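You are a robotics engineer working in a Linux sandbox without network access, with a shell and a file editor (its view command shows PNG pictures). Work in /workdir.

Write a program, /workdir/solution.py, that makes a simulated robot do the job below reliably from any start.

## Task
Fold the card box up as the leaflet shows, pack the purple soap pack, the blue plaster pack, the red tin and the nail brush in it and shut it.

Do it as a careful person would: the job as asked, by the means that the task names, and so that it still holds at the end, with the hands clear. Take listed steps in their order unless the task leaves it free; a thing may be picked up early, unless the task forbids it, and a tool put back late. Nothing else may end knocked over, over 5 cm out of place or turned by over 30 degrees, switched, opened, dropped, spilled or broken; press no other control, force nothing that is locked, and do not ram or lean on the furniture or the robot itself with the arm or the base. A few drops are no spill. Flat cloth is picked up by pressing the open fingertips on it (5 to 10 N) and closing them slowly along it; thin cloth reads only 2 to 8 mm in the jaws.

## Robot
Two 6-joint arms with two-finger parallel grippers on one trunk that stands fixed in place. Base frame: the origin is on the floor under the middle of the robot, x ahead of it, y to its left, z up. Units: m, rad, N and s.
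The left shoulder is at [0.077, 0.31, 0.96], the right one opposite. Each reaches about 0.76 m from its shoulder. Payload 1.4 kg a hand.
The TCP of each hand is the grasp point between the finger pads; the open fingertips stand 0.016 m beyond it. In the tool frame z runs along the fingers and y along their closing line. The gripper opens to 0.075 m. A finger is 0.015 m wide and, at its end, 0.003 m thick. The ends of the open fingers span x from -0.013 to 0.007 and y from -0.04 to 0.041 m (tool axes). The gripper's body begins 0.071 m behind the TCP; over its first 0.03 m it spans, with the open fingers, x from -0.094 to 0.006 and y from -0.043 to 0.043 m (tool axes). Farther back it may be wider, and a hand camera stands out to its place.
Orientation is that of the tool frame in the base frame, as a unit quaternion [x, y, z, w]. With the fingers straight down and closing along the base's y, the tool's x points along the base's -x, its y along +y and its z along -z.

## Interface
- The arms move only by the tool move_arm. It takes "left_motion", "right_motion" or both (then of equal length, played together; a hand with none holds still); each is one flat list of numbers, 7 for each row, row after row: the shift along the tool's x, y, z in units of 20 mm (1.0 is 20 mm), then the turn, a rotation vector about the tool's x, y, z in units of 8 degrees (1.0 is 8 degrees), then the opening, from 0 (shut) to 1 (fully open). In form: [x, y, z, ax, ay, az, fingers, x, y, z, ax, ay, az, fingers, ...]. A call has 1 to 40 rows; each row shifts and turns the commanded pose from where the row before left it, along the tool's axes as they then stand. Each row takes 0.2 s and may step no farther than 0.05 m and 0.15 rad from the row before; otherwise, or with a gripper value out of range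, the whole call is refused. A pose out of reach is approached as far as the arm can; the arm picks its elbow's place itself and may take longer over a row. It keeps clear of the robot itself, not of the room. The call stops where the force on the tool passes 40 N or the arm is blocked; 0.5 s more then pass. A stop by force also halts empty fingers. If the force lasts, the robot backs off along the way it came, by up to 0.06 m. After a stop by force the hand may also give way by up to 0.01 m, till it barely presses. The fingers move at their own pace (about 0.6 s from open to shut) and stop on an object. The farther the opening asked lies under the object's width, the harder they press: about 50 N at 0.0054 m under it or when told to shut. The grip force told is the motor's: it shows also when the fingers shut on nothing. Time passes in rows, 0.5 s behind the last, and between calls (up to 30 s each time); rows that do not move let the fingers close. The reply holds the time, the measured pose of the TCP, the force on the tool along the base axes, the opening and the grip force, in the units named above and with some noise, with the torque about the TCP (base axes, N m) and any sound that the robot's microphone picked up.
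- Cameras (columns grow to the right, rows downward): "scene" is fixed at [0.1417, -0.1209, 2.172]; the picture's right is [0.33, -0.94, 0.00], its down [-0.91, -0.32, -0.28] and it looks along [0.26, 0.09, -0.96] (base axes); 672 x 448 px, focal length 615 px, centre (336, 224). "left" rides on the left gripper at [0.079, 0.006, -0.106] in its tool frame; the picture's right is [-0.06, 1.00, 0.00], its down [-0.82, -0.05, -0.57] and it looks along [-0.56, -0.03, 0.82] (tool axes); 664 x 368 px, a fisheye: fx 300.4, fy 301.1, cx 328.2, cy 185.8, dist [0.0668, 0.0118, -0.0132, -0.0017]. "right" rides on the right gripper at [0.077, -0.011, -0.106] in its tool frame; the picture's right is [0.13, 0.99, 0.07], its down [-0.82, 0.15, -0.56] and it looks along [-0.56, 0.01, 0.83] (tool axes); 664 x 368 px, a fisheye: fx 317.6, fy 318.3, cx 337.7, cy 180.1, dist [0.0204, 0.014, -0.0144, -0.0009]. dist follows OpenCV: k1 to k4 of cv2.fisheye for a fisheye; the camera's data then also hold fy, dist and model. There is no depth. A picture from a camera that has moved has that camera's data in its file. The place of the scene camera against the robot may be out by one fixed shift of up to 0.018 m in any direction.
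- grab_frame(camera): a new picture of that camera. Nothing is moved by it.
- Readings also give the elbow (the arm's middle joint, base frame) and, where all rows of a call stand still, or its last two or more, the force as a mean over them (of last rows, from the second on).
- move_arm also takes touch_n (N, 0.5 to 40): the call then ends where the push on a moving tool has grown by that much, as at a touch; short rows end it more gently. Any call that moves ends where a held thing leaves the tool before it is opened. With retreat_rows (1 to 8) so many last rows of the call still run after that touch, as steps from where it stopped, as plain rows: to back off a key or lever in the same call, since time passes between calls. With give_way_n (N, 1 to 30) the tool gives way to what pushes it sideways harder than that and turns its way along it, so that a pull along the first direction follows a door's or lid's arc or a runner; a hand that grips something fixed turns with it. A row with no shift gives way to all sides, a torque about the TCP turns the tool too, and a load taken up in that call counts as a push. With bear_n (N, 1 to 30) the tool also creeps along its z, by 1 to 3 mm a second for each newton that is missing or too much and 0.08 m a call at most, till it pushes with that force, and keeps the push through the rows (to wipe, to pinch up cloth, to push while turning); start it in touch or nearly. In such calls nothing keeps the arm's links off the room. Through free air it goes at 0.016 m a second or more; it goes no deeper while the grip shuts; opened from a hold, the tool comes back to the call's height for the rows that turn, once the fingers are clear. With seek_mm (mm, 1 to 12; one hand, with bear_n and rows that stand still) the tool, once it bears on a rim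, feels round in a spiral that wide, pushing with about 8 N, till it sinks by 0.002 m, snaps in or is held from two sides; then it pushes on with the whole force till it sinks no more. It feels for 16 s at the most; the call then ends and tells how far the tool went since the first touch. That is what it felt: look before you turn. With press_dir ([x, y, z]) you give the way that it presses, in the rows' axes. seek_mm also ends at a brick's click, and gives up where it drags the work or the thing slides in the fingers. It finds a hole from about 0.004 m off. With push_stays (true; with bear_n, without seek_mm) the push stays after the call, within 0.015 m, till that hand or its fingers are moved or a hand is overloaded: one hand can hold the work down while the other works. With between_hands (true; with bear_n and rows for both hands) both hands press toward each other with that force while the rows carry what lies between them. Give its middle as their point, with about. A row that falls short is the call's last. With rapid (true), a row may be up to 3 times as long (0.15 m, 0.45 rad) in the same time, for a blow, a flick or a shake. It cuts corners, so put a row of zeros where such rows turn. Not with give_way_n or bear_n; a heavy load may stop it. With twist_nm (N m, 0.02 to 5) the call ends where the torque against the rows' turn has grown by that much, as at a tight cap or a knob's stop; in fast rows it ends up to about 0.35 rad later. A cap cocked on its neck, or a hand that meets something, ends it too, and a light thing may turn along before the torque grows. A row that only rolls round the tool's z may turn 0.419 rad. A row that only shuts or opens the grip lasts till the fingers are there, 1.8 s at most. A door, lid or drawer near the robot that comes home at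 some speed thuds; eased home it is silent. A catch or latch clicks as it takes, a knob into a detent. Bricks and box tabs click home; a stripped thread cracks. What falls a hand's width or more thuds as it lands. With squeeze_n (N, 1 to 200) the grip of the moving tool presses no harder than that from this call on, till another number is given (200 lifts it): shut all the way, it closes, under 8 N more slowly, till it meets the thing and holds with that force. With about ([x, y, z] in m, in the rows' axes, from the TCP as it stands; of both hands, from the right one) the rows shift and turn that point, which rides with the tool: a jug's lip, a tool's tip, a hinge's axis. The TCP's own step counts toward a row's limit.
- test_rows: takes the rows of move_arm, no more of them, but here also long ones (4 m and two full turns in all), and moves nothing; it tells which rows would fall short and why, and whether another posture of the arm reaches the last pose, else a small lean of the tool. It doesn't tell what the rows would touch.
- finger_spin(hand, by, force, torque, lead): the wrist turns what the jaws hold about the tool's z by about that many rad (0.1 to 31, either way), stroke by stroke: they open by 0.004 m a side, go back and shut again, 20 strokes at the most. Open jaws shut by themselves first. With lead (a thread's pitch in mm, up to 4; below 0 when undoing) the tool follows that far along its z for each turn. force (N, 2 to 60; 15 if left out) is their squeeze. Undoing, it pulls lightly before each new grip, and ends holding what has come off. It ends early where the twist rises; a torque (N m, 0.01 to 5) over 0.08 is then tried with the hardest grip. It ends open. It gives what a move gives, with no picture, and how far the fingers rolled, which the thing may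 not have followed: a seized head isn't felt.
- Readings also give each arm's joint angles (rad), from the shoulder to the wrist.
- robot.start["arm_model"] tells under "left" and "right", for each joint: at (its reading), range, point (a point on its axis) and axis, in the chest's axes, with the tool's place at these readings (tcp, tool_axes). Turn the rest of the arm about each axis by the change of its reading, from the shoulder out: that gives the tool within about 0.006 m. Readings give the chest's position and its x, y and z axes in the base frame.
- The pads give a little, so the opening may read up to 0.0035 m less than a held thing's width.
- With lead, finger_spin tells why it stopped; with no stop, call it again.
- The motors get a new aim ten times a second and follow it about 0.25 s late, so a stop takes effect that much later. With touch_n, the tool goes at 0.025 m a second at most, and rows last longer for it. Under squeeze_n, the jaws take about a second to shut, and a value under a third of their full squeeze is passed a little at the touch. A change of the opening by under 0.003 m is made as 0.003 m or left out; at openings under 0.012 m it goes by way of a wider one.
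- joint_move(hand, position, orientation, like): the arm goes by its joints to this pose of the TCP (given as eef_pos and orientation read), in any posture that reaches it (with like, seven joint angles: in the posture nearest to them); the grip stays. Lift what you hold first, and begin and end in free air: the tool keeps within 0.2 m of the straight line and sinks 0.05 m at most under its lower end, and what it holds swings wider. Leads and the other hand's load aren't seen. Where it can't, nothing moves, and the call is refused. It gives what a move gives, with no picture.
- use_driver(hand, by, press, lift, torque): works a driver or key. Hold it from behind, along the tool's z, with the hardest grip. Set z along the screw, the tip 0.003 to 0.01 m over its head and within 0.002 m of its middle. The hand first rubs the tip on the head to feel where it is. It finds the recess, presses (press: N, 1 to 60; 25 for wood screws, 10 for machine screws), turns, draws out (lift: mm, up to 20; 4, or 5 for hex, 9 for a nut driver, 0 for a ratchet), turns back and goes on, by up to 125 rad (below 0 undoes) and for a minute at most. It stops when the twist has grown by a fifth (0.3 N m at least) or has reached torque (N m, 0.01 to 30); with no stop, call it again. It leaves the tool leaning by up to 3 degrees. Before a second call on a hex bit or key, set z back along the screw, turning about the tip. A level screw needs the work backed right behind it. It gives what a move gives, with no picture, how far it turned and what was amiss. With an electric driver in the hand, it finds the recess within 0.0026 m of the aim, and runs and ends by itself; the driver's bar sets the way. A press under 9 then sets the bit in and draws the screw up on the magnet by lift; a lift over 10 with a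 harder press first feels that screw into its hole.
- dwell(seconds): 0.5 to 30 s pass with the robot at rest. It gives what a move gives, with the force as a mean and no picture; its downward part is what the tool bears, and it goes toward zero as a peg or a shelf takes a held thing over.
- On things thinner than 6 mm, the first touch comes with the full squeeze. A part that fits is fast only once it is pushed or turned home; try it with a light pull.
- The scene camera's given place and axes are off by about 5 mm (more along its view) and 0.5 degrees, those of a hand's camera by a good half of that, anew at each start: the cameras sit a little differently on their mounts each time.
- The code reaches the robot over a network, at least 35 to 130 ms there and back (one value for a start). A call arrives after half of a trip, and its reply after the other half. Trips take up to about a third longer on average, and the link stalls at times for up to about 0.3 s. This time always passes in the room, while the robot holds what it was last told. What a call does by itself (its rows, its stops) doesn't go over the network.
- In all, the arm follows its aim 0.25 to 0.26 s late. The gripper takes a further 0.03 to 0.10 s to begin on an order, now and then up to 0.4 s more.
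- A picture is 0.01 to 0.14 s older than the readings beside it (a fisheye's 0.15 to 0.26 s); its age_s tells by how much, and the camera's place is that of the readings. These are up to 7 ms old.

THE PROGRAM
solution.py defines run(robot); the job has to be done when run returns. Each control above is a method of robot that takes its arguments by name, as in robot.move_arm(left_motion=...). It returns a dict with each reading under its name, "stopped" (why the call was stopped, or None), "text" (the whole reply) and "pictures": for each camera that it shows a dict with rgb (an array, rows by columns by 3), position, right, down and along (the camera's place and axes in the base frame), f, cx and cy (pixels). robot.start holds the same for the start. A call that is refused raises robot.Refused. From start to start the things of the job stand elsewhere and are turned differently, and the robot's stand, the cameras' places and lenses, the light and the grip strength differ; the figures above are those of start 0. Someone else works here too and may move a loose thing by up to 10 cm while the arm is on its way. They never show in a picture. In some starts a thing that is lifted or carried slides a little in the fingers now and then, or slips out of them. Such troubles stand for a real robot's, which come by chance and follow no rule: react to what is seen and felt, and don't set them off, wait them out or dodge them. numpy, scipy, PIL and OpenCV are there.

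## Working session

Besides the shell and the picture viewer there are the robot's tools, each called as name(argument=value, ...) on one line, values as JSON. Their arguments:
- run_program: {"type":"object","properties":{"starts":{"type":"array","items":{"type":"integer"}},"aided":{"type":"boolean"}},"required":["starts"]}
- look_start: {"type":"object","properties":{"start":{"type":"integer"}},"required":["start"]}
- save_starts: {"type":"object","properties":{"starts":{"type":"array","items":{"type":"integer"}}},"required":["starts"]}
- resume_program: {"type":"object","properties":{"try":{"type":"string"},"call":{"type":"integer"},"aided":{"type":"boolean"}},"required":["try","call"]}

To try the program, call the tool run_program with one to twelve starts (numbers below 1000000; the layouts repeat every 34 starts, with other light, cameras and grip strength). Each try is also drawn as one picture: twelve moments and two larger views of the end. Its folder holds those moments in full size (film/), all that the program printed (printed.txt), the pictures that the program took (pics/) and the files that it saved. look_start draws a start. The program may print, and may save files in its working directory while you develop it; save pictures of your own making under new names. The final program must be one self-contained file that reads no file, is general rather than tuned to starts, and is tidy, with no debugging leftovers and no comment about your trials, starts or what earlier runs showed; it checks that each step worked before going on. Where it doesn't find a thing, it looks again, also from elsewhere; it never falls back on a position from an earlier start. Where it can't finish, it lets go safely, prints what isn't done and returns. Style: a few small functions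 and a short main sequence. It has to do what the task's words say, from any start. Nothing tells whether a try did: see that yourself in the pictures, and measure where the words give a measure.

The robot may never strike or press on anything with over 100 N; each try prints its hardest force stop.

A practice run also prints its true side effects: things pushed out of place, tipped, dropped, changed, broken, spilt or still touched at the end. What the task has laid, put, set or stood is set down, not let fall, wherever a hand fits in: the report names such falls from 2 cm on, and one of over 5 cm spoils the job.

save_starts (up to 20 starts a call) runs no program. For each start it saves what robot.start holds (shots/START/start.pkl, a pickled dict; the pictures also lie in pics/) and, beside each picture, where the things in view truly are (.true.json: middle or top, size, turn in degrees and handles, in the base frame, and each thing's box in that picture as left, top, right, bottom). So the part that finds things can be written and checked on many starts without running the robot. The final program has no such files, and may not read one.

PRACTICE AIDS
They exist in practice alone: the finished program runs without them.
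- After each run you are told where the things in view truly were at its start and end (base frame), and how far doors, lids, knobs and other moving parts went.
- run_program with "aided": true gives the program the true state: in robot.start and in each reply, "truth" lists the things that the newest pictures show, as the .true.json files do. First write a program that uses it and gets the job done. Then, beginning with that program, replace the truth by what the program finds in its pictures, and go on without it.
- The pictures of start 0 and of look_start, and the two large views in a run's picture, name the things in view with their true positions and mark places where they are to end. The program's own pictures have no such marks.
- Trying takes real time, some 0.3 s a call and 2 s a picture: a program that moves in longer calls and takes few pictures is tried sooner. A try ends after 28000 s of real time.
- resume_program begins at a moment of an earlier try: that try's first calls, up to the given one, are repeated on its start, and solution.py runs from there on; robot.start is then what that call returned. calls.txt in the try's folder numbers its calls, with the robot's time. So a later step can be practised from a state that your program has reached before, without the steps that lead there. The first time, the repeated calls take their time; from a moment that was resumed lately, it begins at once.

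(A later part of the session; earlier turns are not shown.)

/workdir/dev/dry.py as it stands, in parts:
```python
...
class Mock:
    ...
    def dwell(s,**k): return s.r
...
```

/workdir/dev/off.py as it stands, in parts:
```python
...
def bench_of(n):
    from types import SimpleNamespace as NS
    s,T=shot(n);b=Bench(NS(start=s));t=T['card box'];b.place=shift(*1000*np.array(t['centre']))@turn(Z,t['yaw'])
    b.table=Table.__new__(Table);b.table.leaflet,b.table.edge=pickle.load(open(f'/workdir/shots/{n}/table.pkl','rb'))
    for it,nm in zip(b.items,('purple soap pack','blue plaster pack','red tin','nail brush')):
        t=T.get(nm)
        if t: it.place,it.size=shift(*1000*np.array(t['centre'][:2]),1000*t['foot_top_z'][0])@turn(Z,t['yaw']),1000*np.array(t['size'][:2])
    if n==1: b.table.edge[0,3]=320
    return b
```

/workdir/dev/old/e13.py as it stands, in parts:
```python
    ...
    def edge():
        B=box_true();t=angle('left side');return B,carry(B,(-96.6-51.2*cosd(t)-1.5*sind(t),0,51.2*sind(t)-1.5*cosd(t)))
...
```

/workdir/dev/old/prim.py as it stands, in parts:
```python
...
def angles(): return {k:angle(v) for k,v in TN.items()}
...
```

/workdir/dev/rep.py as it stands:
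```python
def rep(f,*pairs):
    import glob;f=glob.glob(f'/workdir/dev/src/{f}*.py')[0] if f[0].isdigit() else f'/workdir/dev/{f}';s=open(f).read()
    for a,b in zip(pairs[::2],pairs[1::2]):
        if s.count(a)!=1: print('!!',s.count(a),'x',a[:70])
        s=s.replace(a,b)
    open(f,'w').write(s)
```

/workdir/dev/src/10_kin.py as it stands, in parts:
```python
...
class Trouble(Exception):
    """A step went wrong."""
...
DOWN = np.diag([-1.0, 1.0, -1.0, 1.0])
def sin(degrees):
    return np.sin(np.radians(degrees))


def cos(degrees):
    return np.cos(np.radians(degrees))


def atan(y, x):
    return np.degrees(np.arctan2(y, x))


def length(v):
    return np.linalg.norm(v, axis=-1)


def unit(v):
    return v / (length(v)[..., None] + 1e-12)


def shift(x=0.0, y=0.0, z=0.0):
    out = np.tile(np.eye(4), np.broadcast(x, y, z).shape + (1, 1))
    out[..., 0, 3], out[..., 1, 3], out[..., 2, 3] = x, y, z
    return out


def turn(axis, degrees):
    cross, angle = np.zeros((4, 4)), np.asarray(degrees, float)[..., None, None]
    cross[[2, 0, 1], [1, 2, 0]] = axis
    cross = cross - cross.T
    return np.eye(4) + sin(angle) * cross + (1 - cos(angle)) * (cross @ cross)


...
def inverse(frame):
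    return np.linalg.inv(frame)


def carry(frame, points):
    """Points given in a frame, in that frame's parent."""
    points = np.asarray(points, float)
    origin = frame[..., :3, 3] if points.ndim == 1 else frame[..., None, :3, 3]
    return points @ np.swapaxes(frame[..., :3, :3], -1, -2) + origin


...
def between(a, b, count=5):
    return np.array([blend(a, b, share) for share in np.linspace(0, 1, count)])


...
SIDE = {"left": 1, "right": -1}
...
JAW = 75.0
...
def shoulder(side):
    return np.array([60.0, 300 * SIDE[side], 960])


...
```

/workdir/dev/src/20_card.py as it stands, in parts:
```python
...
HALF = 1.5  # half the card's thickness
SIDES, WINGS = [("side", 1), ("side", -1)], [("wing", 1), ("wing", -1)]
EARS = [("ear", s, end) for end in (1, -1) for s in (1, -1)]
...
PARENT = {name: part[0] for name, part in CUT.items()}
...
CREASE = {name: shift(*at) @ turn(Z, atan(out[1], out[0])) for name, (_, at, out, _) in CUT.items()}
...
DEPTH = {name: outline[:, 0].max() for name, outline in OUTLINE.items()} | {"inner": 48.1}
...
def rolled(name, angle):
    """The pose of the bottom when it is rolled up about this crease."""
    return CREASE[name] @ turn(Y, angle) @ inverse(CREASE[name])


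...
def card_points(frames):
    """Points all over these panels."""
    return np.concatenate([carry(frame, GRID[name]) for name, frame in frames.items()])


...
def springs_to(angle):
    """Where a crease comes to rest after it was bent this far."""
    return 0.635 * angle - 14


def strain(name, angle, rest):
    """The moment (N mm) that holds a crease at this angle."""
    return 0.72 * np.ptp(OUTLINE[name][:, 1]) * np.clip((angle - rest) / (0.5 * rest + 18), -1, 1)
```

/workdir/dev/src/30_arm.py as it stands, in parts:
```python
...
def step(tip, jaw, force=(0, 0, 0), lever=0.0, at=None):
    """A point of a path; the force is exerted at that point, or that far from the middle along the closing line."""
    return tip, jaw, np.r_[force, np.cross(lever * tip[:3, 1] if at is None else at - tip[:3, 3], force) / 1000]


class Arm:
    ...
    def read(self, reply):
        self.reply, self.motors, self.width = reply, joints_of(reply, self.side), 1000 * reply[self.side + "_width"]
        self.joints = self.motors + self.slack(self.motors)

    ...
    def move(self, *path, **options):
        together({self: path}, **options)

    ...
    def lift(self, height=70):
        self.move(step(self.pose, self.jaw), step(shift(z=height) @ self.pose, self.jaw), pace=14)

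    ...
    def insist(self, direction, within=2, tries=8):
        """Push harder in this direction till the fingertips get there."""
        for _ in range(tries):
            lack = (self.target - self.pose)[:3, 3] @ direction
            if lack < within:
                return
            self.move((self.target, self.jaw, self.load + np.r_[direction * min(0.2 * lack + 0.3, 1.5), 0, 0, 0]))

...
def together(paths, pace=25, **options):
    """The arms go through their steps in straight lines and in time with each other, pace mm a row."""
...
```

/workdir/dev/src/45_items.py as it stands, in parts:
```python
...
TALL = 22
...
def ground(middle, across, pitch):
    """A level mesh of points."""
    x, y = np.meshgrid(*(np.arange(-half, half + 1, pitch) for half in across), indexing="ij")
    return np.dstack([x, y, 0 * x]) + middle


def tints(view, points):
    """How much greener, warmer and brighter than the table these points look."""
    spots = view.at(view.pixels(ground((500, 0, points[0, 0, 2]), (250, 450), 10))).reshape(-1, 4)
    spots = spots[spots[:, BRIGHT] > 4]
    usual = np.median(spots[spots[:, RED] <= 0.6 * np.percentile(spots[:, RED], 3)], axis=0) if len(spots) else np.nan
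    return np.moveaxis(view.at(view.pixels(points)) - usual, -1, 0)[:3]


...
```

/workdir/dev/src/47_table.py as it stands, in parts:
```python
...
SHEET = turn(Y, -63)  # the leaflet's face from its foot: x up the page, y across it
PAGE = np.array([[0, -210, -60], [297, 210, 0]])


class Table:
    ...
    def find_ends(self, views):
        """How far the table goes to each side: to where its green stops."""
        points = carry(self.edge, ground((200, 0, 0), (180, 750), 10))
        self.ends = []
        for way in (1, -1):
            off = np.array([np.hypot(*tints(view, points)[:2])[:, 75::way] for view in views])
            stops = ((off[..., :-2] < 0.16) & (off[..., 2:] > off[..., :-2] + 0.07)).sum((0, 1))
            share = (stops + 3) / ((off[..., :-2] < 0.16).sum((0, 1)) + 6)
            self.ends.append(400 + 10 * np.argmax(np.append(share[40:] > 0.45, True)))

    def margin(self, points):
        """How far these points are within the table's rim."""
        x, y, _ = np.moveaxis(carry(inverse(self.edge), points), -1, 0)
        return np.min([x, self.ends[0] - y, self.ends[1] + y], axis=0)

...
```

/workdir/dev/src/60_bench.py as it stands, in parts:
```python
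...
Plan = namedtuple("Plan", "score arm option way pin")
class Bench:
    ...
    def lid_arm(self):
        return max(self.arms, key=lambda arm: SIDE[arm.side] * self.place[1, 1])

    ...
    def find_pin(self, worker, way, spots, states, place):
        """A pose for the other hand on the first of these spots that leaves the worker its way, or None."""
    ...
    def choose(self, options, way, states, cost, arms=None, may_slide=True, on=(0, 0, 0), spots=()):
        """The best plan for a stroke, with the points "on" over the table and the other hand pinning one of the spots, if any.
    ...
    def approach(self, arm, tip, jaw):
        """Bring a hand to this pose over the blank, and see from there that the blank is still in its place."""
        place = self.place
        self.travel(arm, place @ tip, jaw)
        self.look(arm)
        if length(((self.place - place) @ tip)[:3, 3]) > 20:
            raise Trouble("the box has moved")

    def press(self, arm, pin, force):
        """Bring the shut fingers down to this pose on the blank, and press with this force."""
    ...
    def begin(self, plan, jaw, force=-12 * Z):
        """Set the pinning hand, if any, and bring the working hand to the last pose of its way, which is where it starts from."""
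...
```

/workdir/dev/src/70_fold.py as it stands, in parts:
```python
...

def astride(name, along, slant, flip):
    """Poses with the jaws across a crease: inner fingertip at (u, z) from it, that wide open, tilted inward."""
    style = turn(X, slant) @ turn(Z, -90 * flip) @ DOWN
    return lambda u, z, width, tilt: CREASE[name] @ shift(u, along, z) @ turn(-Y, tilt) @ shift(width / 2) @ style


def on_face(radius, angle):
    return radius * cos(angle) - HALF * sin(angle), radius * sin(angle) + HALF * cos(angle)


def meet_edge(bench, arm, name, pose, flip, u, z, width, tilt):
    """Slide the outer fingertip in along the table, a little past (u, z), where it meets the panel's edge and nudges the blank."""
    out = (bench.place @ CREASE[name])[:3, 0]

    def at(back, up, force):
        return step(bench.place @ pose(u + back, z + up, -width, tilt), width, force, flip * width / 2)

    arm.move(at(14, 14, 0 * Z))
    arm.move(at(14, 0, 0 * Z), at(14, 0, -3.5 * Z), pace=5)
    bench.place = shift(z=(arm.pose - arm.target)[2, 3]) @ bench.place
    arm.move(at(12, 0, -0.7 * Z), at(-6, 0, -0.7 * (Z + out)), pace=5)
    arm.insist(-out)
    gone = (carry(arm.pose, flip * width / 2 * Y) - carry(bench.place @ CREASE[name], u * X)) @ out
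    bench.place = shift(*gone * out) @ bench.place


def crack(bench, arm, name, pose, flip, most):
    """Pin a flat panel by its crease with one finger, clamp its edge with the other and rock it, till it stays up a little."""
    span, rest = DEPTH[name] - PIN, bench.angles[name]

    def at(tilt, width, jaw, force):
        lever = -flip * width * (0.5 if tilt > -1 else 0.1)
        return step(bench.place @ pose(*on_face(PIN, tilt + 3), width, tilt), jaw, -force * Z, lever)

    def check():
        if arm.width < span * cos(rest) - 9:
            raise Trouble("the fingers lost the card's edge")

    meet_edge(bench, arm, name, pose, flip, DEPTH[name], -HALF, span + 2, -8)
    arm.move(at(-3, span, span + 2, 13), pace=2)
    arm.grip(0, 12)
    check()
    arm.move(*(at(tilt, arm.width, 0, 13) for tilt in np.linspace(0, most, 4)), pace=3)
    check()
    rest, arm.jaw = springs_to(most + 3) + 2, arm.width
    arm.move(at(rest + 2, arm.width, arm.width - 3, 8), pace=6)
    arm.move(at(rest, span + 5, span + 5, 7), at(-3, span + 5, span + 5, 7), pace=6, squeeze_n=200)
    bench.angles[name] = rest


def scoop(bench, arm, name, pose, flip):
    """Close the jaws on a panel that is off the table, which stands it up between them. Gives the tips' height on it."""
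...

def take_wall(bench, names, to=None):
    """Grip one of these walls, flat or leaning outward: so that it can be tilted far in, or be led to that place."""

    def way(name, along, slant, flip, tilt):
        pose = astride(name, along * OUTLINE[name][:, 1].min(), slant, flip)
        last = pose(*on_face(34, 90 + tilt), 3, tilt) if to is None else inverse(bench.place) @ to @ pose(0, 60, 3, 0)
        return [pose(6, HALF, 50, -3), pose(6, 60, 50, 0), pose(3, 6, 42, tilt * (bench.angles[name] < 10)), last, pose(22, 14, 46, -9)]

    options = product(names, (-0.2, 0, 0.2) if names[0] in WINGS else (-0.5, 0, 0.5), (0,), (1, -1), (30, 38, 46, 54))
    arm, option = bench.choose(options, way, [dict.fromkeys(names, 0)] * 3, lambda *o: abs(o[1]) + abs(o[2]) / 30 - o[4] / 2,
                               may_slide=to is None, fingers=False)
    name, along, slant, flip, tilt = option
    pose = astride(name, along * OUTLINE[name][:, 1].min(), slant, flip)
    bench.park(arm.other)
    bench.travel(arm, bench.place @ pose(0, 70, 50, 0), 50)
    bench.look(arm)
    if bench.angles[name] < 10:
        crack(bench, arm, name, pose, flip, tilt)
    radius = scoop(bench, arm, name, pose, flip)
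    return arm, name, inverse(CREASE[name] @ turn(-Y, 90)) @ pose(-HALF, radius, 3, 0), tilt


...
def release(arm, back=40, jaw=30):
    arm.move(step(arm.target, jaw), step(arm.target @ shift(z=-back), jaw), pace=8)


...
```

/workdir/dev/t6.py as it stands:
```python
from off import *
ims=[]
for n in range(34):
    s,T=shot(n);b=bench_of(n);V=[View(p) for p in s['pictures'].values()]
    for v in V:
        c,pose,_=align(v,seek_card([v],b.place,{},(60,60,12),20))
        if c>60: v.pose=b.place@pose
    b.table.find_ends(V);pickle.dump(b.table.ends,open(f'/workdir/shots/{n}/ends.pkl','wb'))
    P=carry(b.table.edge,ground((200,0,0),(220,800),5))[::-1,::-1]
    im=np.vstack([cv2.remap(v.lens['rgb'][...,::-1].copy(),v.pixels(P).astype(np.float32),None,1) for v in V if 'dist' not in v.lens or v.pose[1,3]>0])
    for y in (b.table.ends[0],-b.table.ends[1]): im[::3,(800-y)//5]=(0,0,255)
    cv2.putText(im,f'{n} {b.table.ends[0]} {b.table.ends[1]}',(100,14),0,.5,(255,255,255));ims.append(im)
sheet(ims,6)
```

View /workdir/v/m.png

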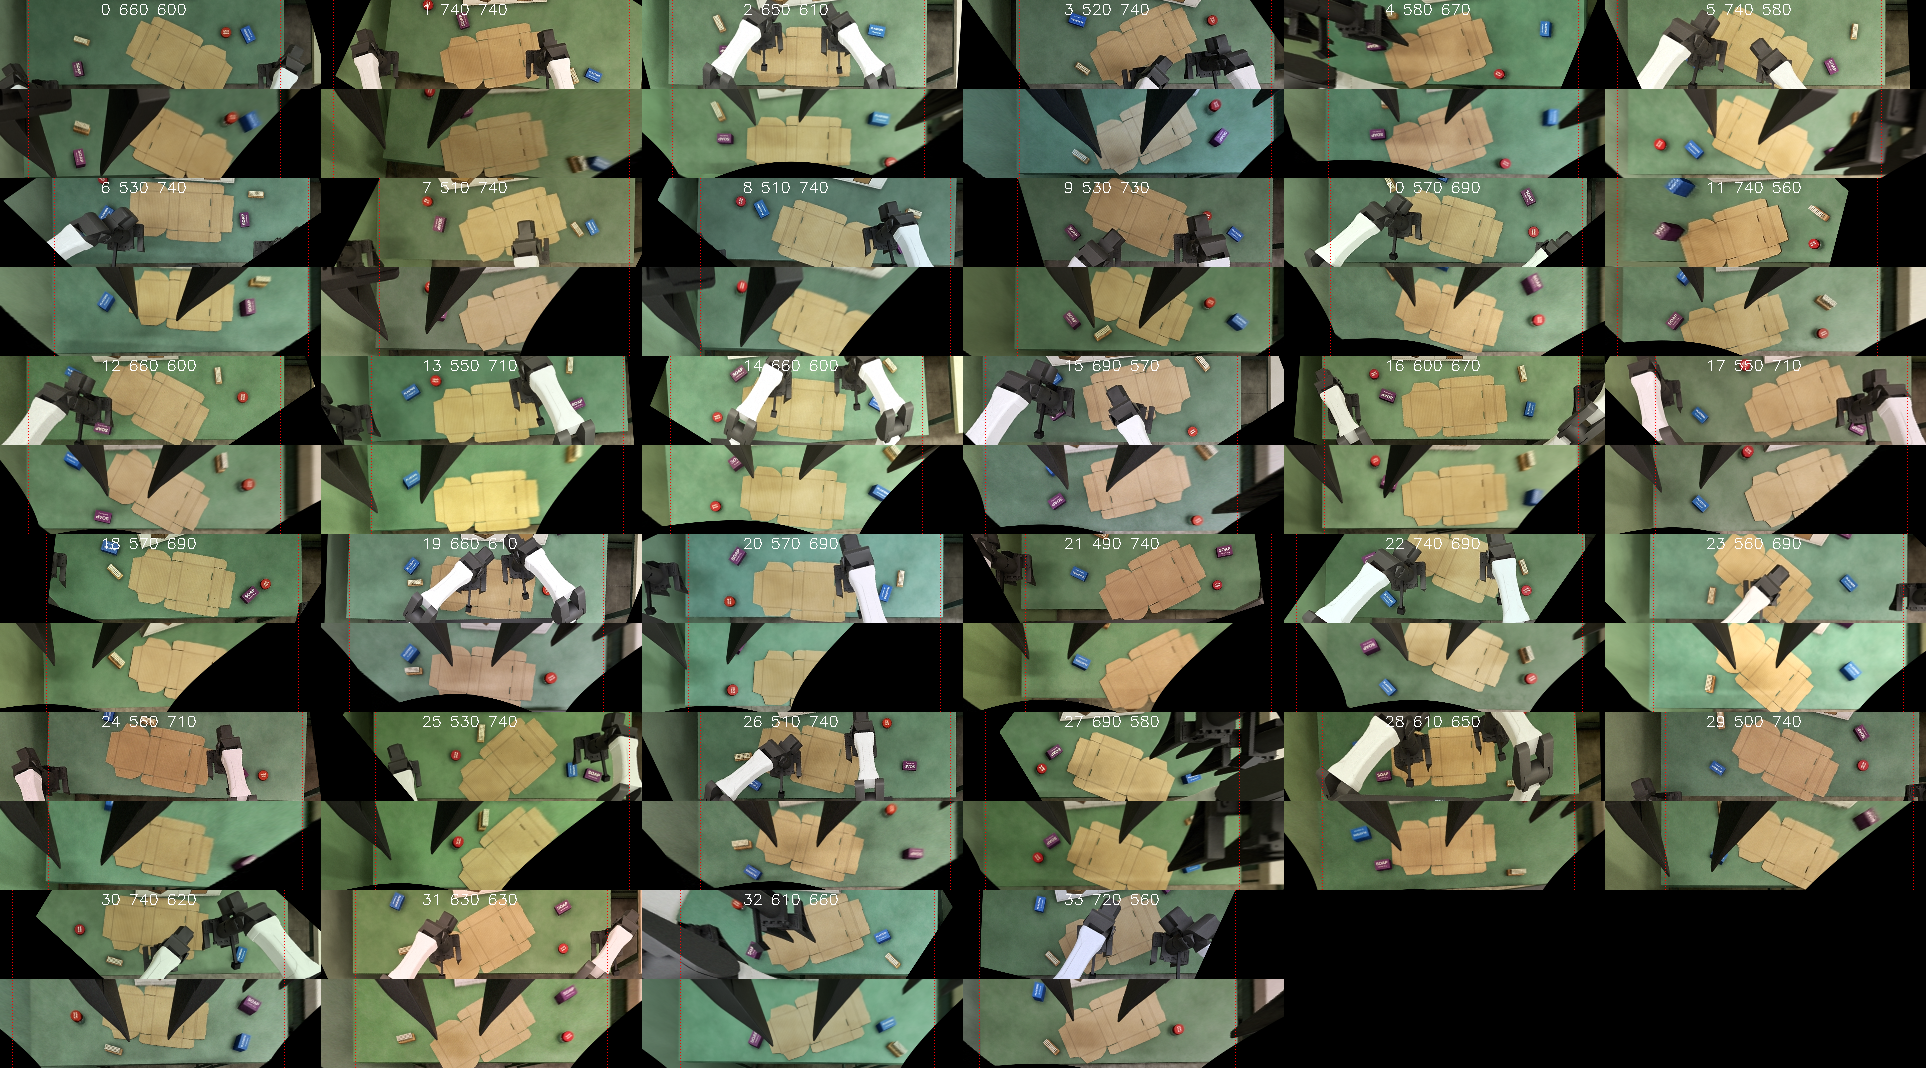

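```bash
cd /workdir/dev; cat > /tmp/ed.py <<'E'
from rep import rep
s=open('src/47_table.py').read();i=s.index('        """How far the table goes');j=s.index('\n    def margin')
rep('47',s[i:j],'''        """How far the table goes to the left and right: to where its green stops."""
        points = carry(self.edge, ground((200, 0, 0), (180, 900), 10))
        off = np.array([np.hypot(*tints(view, points)[:2]) for view in views])
        stops = []
        for outward in (off[..., 90:], off[..., 90::-1]):
            green = outward[..., :-2] < 0.16
            stops.append(gaussian_filter((green & (outward[..., 2:] > outward[..., :-2] + 0.07)).sum((0, 1)) / (green.sum((0, 1)) + 10), 1))
        left = max(range(400, 861, 10), key=lambda y: stops[0][y // 10] + stops[1][(WIDTH - y) // 10])
        self.ends = left, WIDTH - left
''',"PAGE = np.array([[0, -210, -60], [297, 210, 0]])\n","PAGE = np.array([[0, -210, -60], [297, 210, 0]])\nWIDTH = 1270  # of the table's top, short of its rims\n")
rep('off.py',"    if n==1: b.table.edge[0,3]=320\n","    if n==1: b.table.edge=shift(255,0,b.table.edge[2,3])@turn(Z,-9)\n    b.table.ends=pickle.load(open(f'/workdir/shots/{n}/ends.pkl','rb'))\n")
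s=open('src/70_fold.py').read()
i=s.index('def take_wall');head=s[:i]
open('src/72_fold.py','w').write(head)
import os;os.remove('src/70_fold.py')
E
PYTHONPATH=. python3 /tmp/ed.py; sed -i 's/^sheet(ims,6)/print([pickle.load(open(f"\/workdir\/shots\/{n}\/ends.pkl","rb"))[0] for n in range(34)])/' t6.py; OMP_NUM_THREADS=1 python3 t6.py
python3 - <<'E'
s=open('/workdir/dev/src/72_fold.py').read()
a=s.index('def astride');b=s.index('def on_face');c=s.index('def meet_edge');d=s.index('def crack')
open('/workdir/dev/src/70_handle.py','w').write('\n\n# ---------------------------------------------------------------- handling the blank\n\n\n'+s[a:b]+s[c:d])
open('/workdir/dev/src/72_fold.py','w').write(s[:a]+s[b:c]+s[d:])
E
cat >> src/70_handle.py <<'E'
def shove(bench, place):
    """Slide the flat blank between two fingertips, one at each end."""
    course, plans = between(np.eye(4), inverse(bench.place) @ place), {}
    for name, arm in (("flap", bench.lid_arm()), ("inner", bench.lid_arm().other)):

        def way(along, slant, flip, tilt):
            pose = astride(name, along, slant, flip)
            return [*(course @ pose(DEPTH[name], -HALF, -50, tilt)), pose(DEPTH[name] + 14, 70, -50, tilt)]

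        options = product((-60, 0, 60) if name == "flap" else (-80, 0, 80), range(-45, 46, 15), (1, -1), (-8, -20))
        plans[name] = bench.choose(options, way, [{}] * 6, lambda along, slant, flip, tilt: abs(along) / 25 + abs(slant) / 15 - tilt / 4, [arm], False)
    for plan in plans.values():
        bench.approach(plan.arm, plan.way[-1], 50)
    for name, (_, arm, (along, slant, flip, tilt), _, _) in plans.items():
        meet_edge(bench, arm, name, astride(name, along, slant, flip), flip, DEPTH[name], -HALF, 50, tilt)
    paths, places = {}, between(bench.place, shift(z=(bench.place - place)[2, 3]) @ place)
    for name, plan in plans.items():
        tips = places @ inverse(bench.place) @ plan.arm.target
        ahead = unit((tips[-1] - tips[0])[:3, 3])
        paths[plan.arm] = [step(tip, 50, ahead - 1.5 * (Z + (at @ CREASE[name])[:3, 0]), 25 * plan.option[2]) for tip, at in zip(tips, places)]
    together(paths, pace=6)
    bench.place = place
    for name, plan in plans.items():
        plan.arm.move(*(step(shift(*10 * (place @ CREASE[name])[:3, 0] + up * Z) @ plan.arm.target, 50) for up in (2, 70)), pace=10)
    bench.end(plans["flap"])


class Grasp:
    """A hand that takes one of these panels by its faces, to lead it through the states course(most) for the first of mosts in reach.
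    Jaws that come turned ahead of the panel fold it that far as they shut."""

    def __init__(self, bench, names, bite, alongs, course, mosts=(0,), ahead=0, may_slide=True, **needs):
        self.bench, self.bite, depth = bench, bite, DEPTH[names[0]]
        entry = shift(depth - bite / 2 / cos(ahead)) @ turn(-Y, ahead) @ shift(bite / 2 - depth)
        jaw = 36 + bite * sin(ahead) / cos(ahead)

        def clasp(along, slant, flip):
            return shift(depth - bite, along) @ turn(Y, 90) @ turn(X, slant) @ turn(Z, -90 * flip) @ DOWN

        def way(name, *style):
            tips = np.array([frames[0][name] @ entry] + [later[name] for later in frames[1:]]) @ clasp(*style)
            return [*tips, *(tips[[-1, 0]] @ shift(z=-bite - 25))]

        options = [option for option in product(names, alongs, range(-80, 81, 10), (1, -1)) if option[2] * option[3] <= 50 - ahead / 3]
        for self.most in mosts:
            self.states = course(self.most)
            frames = [bench.frames(state) for state in [{}] + self.states]
            with suppress(*[Trouble] * (self.most != mosts[-1])):
                self.plan = bench.choose(options, way, [{}] + self.states, lambda name, along, slant, flip: abs(slant) / 15 + abs(along) / 50,
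                                         may_slide=may_slide and self.most == mosts[-1], **needs)
                break
        self.arm, self.name, self.grip = self.plan.arm, self.plan.option[0], clasp(*self.plan.option[1:])
        bench.begin(self.plan, jaw)
        self.arm.move(step(bench.frames(place=bench.place)[self.name] @ entry @ self.grip, jaw), pace=12)
        self.arm.grip(0)
        if self.arm.width < 1:
            raise Trouble("the jaws missed the card")

    def lead(self, states, force=0, at=(0, 0, 0)):
        """Lead the panel through these states, pressing this point of the blank on the table."""
        place = self.bench.place
        self.arm.move(*(step(self.bench.frames(state, place)[self.name] @ self.grip, 0, -force * Z, at=carry(place, at)) for state in states), pace=7)

    def drop(self, *changed):
        self.arm.release(self.bite + 25)
        self.bench.end(self.plan, *changed)


def slide(bench, place):
    """Bring the blank to another place: by a side wall, if one stands."""
    clear_table(bench, between(bench.place, place))
    walls = [name for name in SIDES if bench.angles[name] > 40]
    if not walls:
        return shove(bench, place)
    stand_level(bench)
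    states = [{"tipped": move} for move in between(np.eye(4), inverse(bench.place) @ place, 4)]
    grasp = Grasp(bench, walls, 24, (-30, 0, 30), lambda _: states, may_slide=False)
    grasp.lead(states)
    bench.place = place
    grasp.drop("tilt")


def stand_level(bench):
    """Press the bottom down, if the box has tipped back on its lid."""
    if bench.angles["tilt"] > 3:
        worker = bench.lid_arm()
        pin = bench.find_pin(worker, inverse(bench.place) @ worker.target, [(0, 0), (30, 0), (-30, 0)], [{"tilt": 0}], bench.place)
        bench.press(worker.other, pin, -3 * Z)
        bench.angles["tilt"] = 0
        bench.end(Plan(0, worker, None, None, pin), "tilt")
E
cat >> src/72_fold.py <<'E'
def fold_wall(bench, name):
    """Pinch a flat side up off the table and bend it over in the jaws."""

    def way(along, flip, tilt):
        pose = astride(name, along, 0, flip)
        return [pose(DEPTH[name] + 14, -HALF, -48, -8), pose(3, 6, 42, tilt), pose(*on_face(34, 90 + tilt), 3, tilt), pose(22, 14, 46, -9),
                pose(0, 70, 50, 0)]

    plan = bench.choose(product((-40, 0, 40), (1, -1), (46, 54)), way, [{name: 0}] * 3, lambda along, flip, tilt: abs(along) / 80 - tilt / 2,
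                        on=carry(CREASE[name], 70 * X))
    arm, (along, flip, tilt) = plan.arm, plan.option
    pose = astride(name, along, 0, flip)
    bench.begin(plan, 50)
    if bench.angles[name] < 13:
        crack(bench, arm, name, pose, flip, tilt)
    radius = scoop(bench, arm, name, pose, flip)
    for share in (0, 0.3, 0.7, 1, 0.7, 0.3, 0):
        arm.move(step(bench.place @ pose(*on_face(radius, 90 + share * tilt), 3, share * tilt), 0, -4 * Z), pace=5)
    bench.angles[name] = springs_to(85 + tilt)
    arm.release()
    bench.end(plan, name)


def tipped(name, angle):
    """The blank rolled up about this crease, with the crease's panel flat on the table."""
    return {name: angle, "tipped": rolled(name, angle)}


def tip_over(bench, name):
    """Take the blank by a side and roll it up over a panel that stays flat on the table. The other side has to be pinned for that."""
    walls, at = [side for side in SIDES if side != name], carry(CREASE[name], 45 * X if name in SIDES else 58 * X)
    spots = carry(CREASE[name], [(20, along, HALF) for along in (0, 30, -30, 55, -55)]).tolist() if name in SIDES else ()

    def course(most):
        giving = {wall: bench.angles[wall] for wall in walls if spots}
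        return [tipped(name, angle) | {wall: rest - angle / 4 for wall, rest in giving.items()} for angle in np.linspace(0, most, 6)]

    grasp = Grasp(bench, walls, 34, (-45, -20, 0, 20, 45), course, (105, 95, 85) if spots else (90, 80), on=at, spots=spots)
    grasp.lead(grasp.states[1:], 1 if spots else 3, at)
    bench.robot.dwell(seconds=20)
    grasp.lead(grasp.states[::-1], 1)
    bench.angles[name] = springs_to(grasp.most) + 4
    grasp.drop(name, *walls)


def ray(angle):
    return np.array([cos(angle), 0, sin(angle)])


def spots_near(point, ys=(-160, -110, -40, 0, 40, 110, 170, 210, 250)):
    return sorted(product((-50, 0, 50), ys), key=lambda spot: length(spot - point[:2]))


def flatten(bench, name, most):
    """Plough a standing wall over and press it down, so that it springs back to upright."""
    depth, rest, crease = DEPTH[name], bench.angles[name], CREASE[name]
    course = np.linspace(rest, most, 9)

    def stroke(along, heading, steepest, slant):
        """Poses and forces in the crease's frame; the side of the fingers that meets the wall overhangs by slope."""
        flank = atan(max(0.95 * cos(heading), 0) + 0.2 * abs(sin(heading)), 1)
        for angle in course:
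            slope = min(steepest, angle - 25)
            tip = depth * ray(angle) - 17 * ray(max(angle, 90 + slope)) + 5 * ray(angle - 90) + along * Y
            aslant = max(0, 105 + slope - angle)
            force = ray(angle + 90 + aslant) * strain(name, angle, rest) / ((depth - 17 * (aslant < 10)) * cos(min(aslant, 70)))
            yield shift(*tip) @ turn(Y, flank - slope) @ turn(X, slant) @ turn(Z, 180 + heading) @ DOWN, force

    def way(*option):
        tips = [crease @ tip for tip, _ in stroke(*option)][::2]
        return tips + [shift(*(12 + 0.3 * max(75 - rest, 0)) * crease[:3, 0] + up * Z) @ tips[0] for up in (0, 45)]

    states = [{"tilt": bench.angles["back"] * (name in WINGS), name: angle} for angle in course[::2]]
    options = product((0, 15 * name[1]) if name in WINGS else (-25, 25), range(-120, 121, 20), (25, 40), (-25, 0, 25))
    spots = spots_near(carry(crease, -110 * X), (170, 210, 240) if name in WINGS else (-40, 0, 40, 110, -110))
    plan = bench.choose(options, way, states, lambda _, heading, slope, slant: abs(heading) / 30 - slope / 15 + abs(slant) / 12,
                        on=carry(crease, -5 * X), spots=spots)
    bench.begin(plan, 0, 1.5 * crease[:3, 0] - 12 * Z)
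    arm, at = plan.arm, bench.place @ crease
    path = [step(at @ tip, 0, at[:3, :3] @ force) for tip, force in stroke(*plan.option)]
    arm.move(step(bench.place @ plan.way[-2], 0))
    arm.move(*path, pace=7)
    if most > 120:
        arm.insist(at[:3, :3] @ ray(most + 76))
    bench.robot.dwell(seconds=25)
    back = [tip for (tip, _, _), angle in zip(path, course) if angle > 65][::-1]
    arm.move(*(step(tip, 0) for tip in back), step(shift(*10 * at[:3, 0] + 50 * Z) @ back[-1], 0), pace=12)
    bench.angles[name] = max(82, springs_to(most) + 5)
    bench.end(plan, name, *["tilt"] * (name in WINGS))


BLADE = np.array([(x, y * t, -h) for h, t, xs in ((0, 2, (6, -5)), (20, 5.5, (6, -24))) for x in xs for y in (1, -1)])


def fold_ear(bench, name, most):
    """Sweep an ear round with the shut fingers, while the other hand pins the blank."""
    _, s, end = name
    rest = bench.angles[name]
    course = np.linspace(rest, most, 9)
    ears = [bench.frames({name: angle})[name] for angle in course]

    def stroke(heading, follow, toward, lean):
        for angle, ear in zip(course, ears):
            normal = ear[:3, 2]
            style = turn((-sin(toward), cos(toward), 0), lean) @ turn(Z, 90 * end + heading + follow * s * end * (angle - 90)) @ DOWN
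            blade = carry(style, BLADE)
            tip = carry(ear, (40, -s * end * 38, -HALF)) - blade.mean(0) - normal * ((blade - blade.mean(0)) @ normal).max()
            yield shift(*tip) @ style, normal * (angle - max(rest, springs_to(angle))) / 45

    def way(*option):
        tips = [tip for tip, _ in stroke(*option)][::2]
        return tips + [shift(*-14 * ears[0][:3, 2] * (1, 1, 0) + up * Z) @ tips[0] for up in (0, 45)]

    leans = [(0, 0), *product(range(0, 360, 45), (15, 30))]
    options = [(heading, follow, *lean) for heading, follow, lean in product(range(-90, 91, 30), (0, 0.6), leans)]
    plan = bench.choose(options, way, [{name: angle} for angle in course[::2]],
                        lambda heading, follow, _, lean: abs(heading) / 15 - 3 * follow + lean / 8, spots=spots_near(ears[0][:3, 3]))
    bench.begin(plan, 0)
    path = [step(bench.place @ tip, 0, bench.place[:3, :3] @ force) for tip, force in stroke(*plan.option)]
    plan.arm.move(step(bench.place @ plan.way[-2], 0))
    plan.arm.move(*path, pace=7)
    bench.robot.dwell(seconds=20)
    plan.arm.move(*(step(tip, 0) for tip, _, _ in path[:4:-1]), step(shift(z=50) @ path[4][0], 0), pace=12)
    bench.angles[name] = springs_to(most) + 5
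    bench.end(plan, name, PARENT[name])


ROLL = ("front", "rim", "inner")


def curl_rim(bench, name):
    """Twist the inner wall, which stands out into the air, with the front wall nearly on the table."""
    rest = bench.angles["front"]

    def course(most):
        stages = (rest, 0), (25, 45), (15, 90), (15, most), (20, springs_to(most)), (rest - 12, springs_to(most))
        return [{"front": low, name: angle} for low, angle in stages]

    grasp = Grasp(bench, ["inner"], 52, (-25, 0, 25), course, (130, 115), on=CREASE["front"][:3, 3])
    grasp.lead(grasp.states[1:4], 1, CREASE["front"][:3, 3])
    bench.robot.dwell(seconds=5)
    grasp.lead(grasp.states[4:])
    bench.angles |= grasp.states[-1]
    grasp.drop(*ROLL)


def roll_front(bench, name):
    """One finger raises the front wall and rolls it over the ears, then the jaws pinch the two layers together."""
    crease, rest = CREASE["front"], [bench.angles[part] for part in ROLL]
    stages = [(*rest, -55, 0, 0), (70, rest[1], rest[2], -55, 0.7, 0.5), (84, rest[1], rest[2], -45, 0.8, 1.5), (80, 62, 45, -35, -1, 2.5),
              (78, 68, 57, None, -1, 4), (80, 72, 70, None, -1, 3), (83, 72, 83, None, 0, 0), (86, 72, 96, None, 1, -1), (90, 72, 108, None, 2, -1)]

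    def stroke(along, slant, flip):
        pose = astride("front", along, slant, flip)
        for *angles, tilt, inward, down in stages:
            face = inverse(crease) @ bench.frames(dict(zip(ROLL, angles)))[name]
            tip, width = carry(face, (33, 0, -HALF)), 55
            if tilt is None:
                span = 22 * ray(angles[0]) + HALF * X - tip
                width, tilt = length(span), min(atan(span[2], span[0]), angles[0] - 90)
            yield pose(tip[0], tip[2], width, tilt), width, crease[:3, :3] @ (-inward, 0, -down)

    def way(*option):
        tips = [point[0] for point in stroke(*option)]
        return tips + [shift(*crease[:3, :3] @ (out, 0, up)) @ tips[0] for out, up in ((35, 0), (55, 50))]

    plan = bench.choose(product((0,), (-20, 0, 20), (1, -1)), way, [dict(zip(ROLL, stage)) for stage in stages],
                        lambda along, slant, flip: abs(slant) / 5, on=[(x, -82, 0) for x in (-60, 60)], spots=[(0, y) for y in (30, 45, 60)])
    bench.begin(plan, 50, -2 * Y - 12 * Z)
    arm, inward = plan.arm, bench.place[:3, 1]
    arm.move(step(bench.place @ plan.way[-2], 50))
    for k, (tip, width, force) in enumerate(stroke(*plan.option)):
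        arm.move(step(bench.place @ tip, width * (width > 12), bench.place[:3, :3] @ force, -plan.option[2] * width / 2), pace=5, squeeze_n=30)
        if arm.width < 1:
            raise Trouble("the fingers slid off the wall")
        if k > 1:
            arm.insist(inward, 3, 2)
            arm.insist(-inward, 3, 2)
    deep = astride("front", *plan.option)(-8, 8, 10, -2)
    arm.move(step(arm.pose, 17, 2 * inward))
    arm.move(step(bench.place @ deep, 17, 2 * inward - 5 * Z), pace=5)
    arm.insist(-Z)
    arm.grip(0, 12)
    arm.move(step(arm.pose, 0, -5 * Z))
    bench.angles |= dict.fromkeys([*ROLL, *SIDES, *EARS[2:]], 90)
    arm.other.lift()
    pin = bench.find_pin(arm, deep, [(x, -77, 55) for x in (-50, 50, -65, 65, -80, 80)], [dict.fromkeys(PARENT, 0)], bench.place)
    bench.press(arm.other, pin, -5 * Z)
    for force in (8, 11, 14, 17, 20):
        arm.other.move(step(arm.other.target, 2, -force * Z))
    arm.grip(0, 30)
    arm.move(step(arm.target, 0, -5 * Z))
    arm.release(75)
    bench.end(plan, *ROLL)


def twist(bench, name, most):
    """Crease a panel of the raised lid by turning it in the jaws, while the other hand pins the bottom."""
    states = [{name: angle} for angle in (*np.linspace(50, most, 4), springs_to(most) + 5)]
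    stand_level(bench)
    grasp = Grasp(bench, [name], 22, (0, 25 * name[1]) if name in WINGS else (-30, 0, 30), lambda _: states, ahead=50 - bench.angles[name],
                  arms=[bench.lid_arm()], spots=[(0, 0), (0, -20), (0, -40)])
    grasp.lead(states)
    bench.angles |= states[-1]
    grasp.drop(name)
E
cat > src/75_pack.py <<'E'


# ---------------------------------------------------------------- packing

SLOTS = {"nail brush": (-34, 50, 0), "tin": (53, 44, 0), "plaster pack": (39, -31, 0), "soap pack": (-48, -18, 90)}  # x, y and turn in the box
FREE = (2, 13)  # a spot of the bottom that stays free
GENTLE = 8  # N of squeeze
HANDY = 480  # how far from a shoulder a thing can be taken from straight above


def handy(points):
    return np.min([length((points - shoulder(side))[..., :2]) for side in SIDE], axis=0) < HANDY


def set_down(bench, item, goals, may_slide):
    """Pick an item up and set it down at one of these places in the blank's frame, the earlier the better."""
    wide, shares = min(item.size[1] + 28, JAW), np.linspace(0, 1, 9)

    def ends(goal, start, end, lean, sway):
        grip = shift(z=7 + 30 * abs(sin(sway))) @ turn(X, sway) @ shift(z=6) @ turn(-Y, lean) @ shift(z=-6) @ DOWN
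        return inverse(bench.place) @ item.place @ turn(Z, start) @ grip, goals[goal] @ turn(Z, end) @ grip

    def flight(pick, drop):
        things = [carry(inverse(bench.place) @ other.place, ground((0, 0, TALL), other.size / 2, 15)).reshape(-1, 3) for other in bench.items if other is not item]
        tops, line = np.concatenate([card_points(bench.frames()), *things]), between(pick, drop, 9)
        near = length(tops[:, None, :2] - line[:, :2, 3]) < 55 + length((line[1] - line[0])[:2, 3])
        return shift(z=(tops[:, 2:] * near).max(0) + 14) @ line
E
```

```text
[670, 510, 660, 520, 590, 680, 530, 510, 510, 530, 570, 700, 660, 560, 660, 690, 600, 550, 580, 660, 580, 500, 490, 570, 550, 530, 510, 690, 620, 510, 640, 640, 610, 710]
```

```bash
cd /workdir; tr -s ' ' < runs/066_*/printed.txt | cut -c1-170 | grep -v '^ *$' | grep -A16 -m1 '== #492'; echo; tr -s ' ' < runs/067_*/printed.txt | cut -c1-190 | grep -v '^ *$' | head -32;  tr -s ' ' < runs/068_*/printed.txt | cut -c1-190 | grep -v '^ *$' | head -5
```

```text
== #492 box=404,-37/9 fw=90 wt=78 iw=101 bw=14 l=2 lf=66 rs=89 rlw=101 rbe=76 rfe=89 ls=91 llw=97 lbe=85 lfe=90
CHOSE swing_lid left (50, 0, 1)
CHOSE swing_lid right (35, 0, 0)
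CHOSE take right ('front', 0, 30, -1)
take #494 |r -3,-82,15 e-3,-1,-2 F0,0,1 w36.0
lead #496 box=404,-39/9 iw=102 |r -3,-83,14 e-3,-1,-3 F-1,-2,-1 w8.7
swing_lid #498 lf=65 |l -3,307,35 e-3,1,-1 F0,0,0 w0.0
swing_lid #499 l=3 |l -1,264,43 e-1,2,-2 F0,-1,0 w0.0
swing_lid #500 box=404,-40/9 l=45 rs=88 |l -1,178,125 e-1,4,-7 F0,-1,1 w0.0
swing_lid #501 bw=26 l=74 ls=90 |l -1,112,116 e-1,2,-1 F0,-3,-1 w0.0
swing_lid #502 box=405,-40/9 bw=55 l=65 lbe=96 |l -1,74,105 e-1,3,6 F1,-6,-3 w0.0
swing_lid #503 box=405,-42/9 bw=64 l=60 rbe=99 |l 1,69,98 e1,-1,13 F1,-5,-5 w30.7
swing_lid #505 box=406,-42/9 bw=66 l=33 rs=89 rbe=101 lbe=86 |l 0,263,44 e0,1,-1 F0,0,0 w0.0
release #506 box=406,-43/9 wt=77 |r -29,-81,67 e1,-2,-2 F-2,0,3 w30.1
swing_lid #508 |r -1,-90,22 e-1,-4,-3 F0,2,-1 w0.0
swing_lid #509 l=35 |l 0,175,130 e0,1,-2 F0,-1,-1 w0.0 |r -1,-90,22 e-1,-4,-3 F-1,2,-1 w0.0
swing_lid #510 box=405,-42/9 bw=47 l=46 rbe=86 |l 0,110,118 e0,0,0 F0,-1,0 w0.0 |r 0,-90,22 e0,-4,-3 F-1,2,0 w0.0

CHOSE swing_lid left (70, 0, 1)
CHOSE swing_lid right (35, 0, 0)
swing_lid #544 box=410,-41/7 fw=89 wt=89 iw=102 bw=46 l=38 lf=66 rs=89 rlw=101 rbe=86 rfe=89 ls=90 llw=97 lbe=87 lfe=89 |l 1,168,68 e1,-1,-1 F-1,1,0 w72.5
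swing_lid #546 |r -1,-88,24 e-1,-2,-1 F0,1,0 w0.0
swing_lid #547 bw=86 l=44 rbe=89 lbe=89 |l -2,72,67 e-2,0,-2 F0,-4,1 w72.8 |r -2,-85,24 e-2,1,-1 F0,3,0 w0.0
swing_lid #548 box=411,-41/7 bw=90 rbe=90 lbe=90 |l 4,60,67 e4,-2,2 F-1,-3,-1 w72.8 |r -2,-85,24 e-2,1,-1 F0,3,0 w0.0
swing_lid #549 l=59 |l 4,54,61 e4,-3,1 F-1,-3,-2 w72.8 |r -2,-85,24 e-2,1,-1 F0,3,0 w0.0
swing_lid #550 box=410,-40/7 bw=88 l=64 |l 2,58,57 e2,1,-2 F0,0,-2 w72.8 |r -2,-86,24 e-2,0,-1 F0,0,0 w0.0
swing_lid #551 |r -3,-105,74 e-3,1,-1 F0,0,0 w0.0
== #551 box=410,-40/7 fw=89 wt=89 iw=102 bw=88 l=64 lf=66 rs=89 rlw=101 rbe=90 rfe=89 ls=90 llw=97 lbe=90 lfe=89
CHOSE tuck_flap right (15, -1)
tuck_flap #553 l=65 rbe=89 |r -3,-34,147 e-3,-1,-2 F0,0,2 w60.1 |l 1,58,57 e2,2,-2 F0,-1,0 w72.5
tuck_flap #555 fw=90 wt=77 bw=87 l=66 |r -4,-55,108 e-4,1,-2 F0,0,0 w60.1 |l 1,58,57 e2,1,-2 F0,0,1 w72.5
tuck_flap #557 bw=85 l=71 lf=104 lbe=89 |r -2,-28,90 e-2,6,2 F0,3,-1 w60.5 |l 0,56,58 e2,0,-2 F0,-3,1 w72.8
tuck_flap #559 box=410,-41/7 bw=86 l=77 lf=109 lfe=90 |r -1,-30,76 e-1,7,0 F0,2,1 w60.5 |l 0,55,58 e1,-1,-2 F0,-3,1 w72.8
tuck_flap #561 bw=87 l=82 |r -2,-33,62 e-2,6,-1 F-1,2,1 w60.5 |l 0,55,58 e1,-1,-2 F0,-3,1 w72.8
tuck_flap #563 box=411,-45/7 lf=93 |r -1,-50,63 e-1,8,1 F0,-2,-1 w59.8 |l -1,56,57 e0,0,-2 F0,1,2 w72.5
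tuck_flap #565 lf=96 |r -1,-53,66 e-1,15,28 F3,1,-11 w59.2 |l -1,56,57 e0,0,-2 F0,1,2 w72.5
tuck_flap #567 wt=84 iw=95 lf=97 |r -1,-53,64 e-1,14,26 F3,0,-16 w58.9
release #569 wt=89 iw=90 l=83 lf=98 |l -1,95,102 e0,-1,-2 F0,1,1 w72.5
== #572 box=410,-43/7 fw=89 wt=90 iw=89 bw=87 l=82 lf=92 rs=89 rlw=101 rbe=89 rfe=89 ls=90 llw=97 lbe=89 lfe=90
END #573 box=410,-43/7 fw=89 wt=90 iw=89 bw=87 l=82 lf=92 rs=89 rlw=101 rbe=89 rfe=89 ls=90 llw=97 lbe=89 lfe=90
CHOSE hold right (0, 5, 0, 0)
main #579 box=410,-43/7 fw=89 wt=90 iw=89 bw=88 l=95 lf=85 rs=90 rlw=101 rbe=89 rfe=89 ls=90 llw=97 lbe=90 lfe=89 |r -5,-45,47 e-5,0,-6 F0,0,-2 w2.5
main #580 |r -5,-45,46 e-5,0,-7 F0,0,-5 w2.5
main #581 |r -5,-45,46 e-5,0,-7 F0,0,-9 w2.5
== #585 box=410,-43/7 fw=89 wt=90 iw=89 bw=88 l=95 lf=85 rs=90 rlw=101 rbe=89 rfe=89 ls=90 llw=97 lbe=90 lfe=89
```

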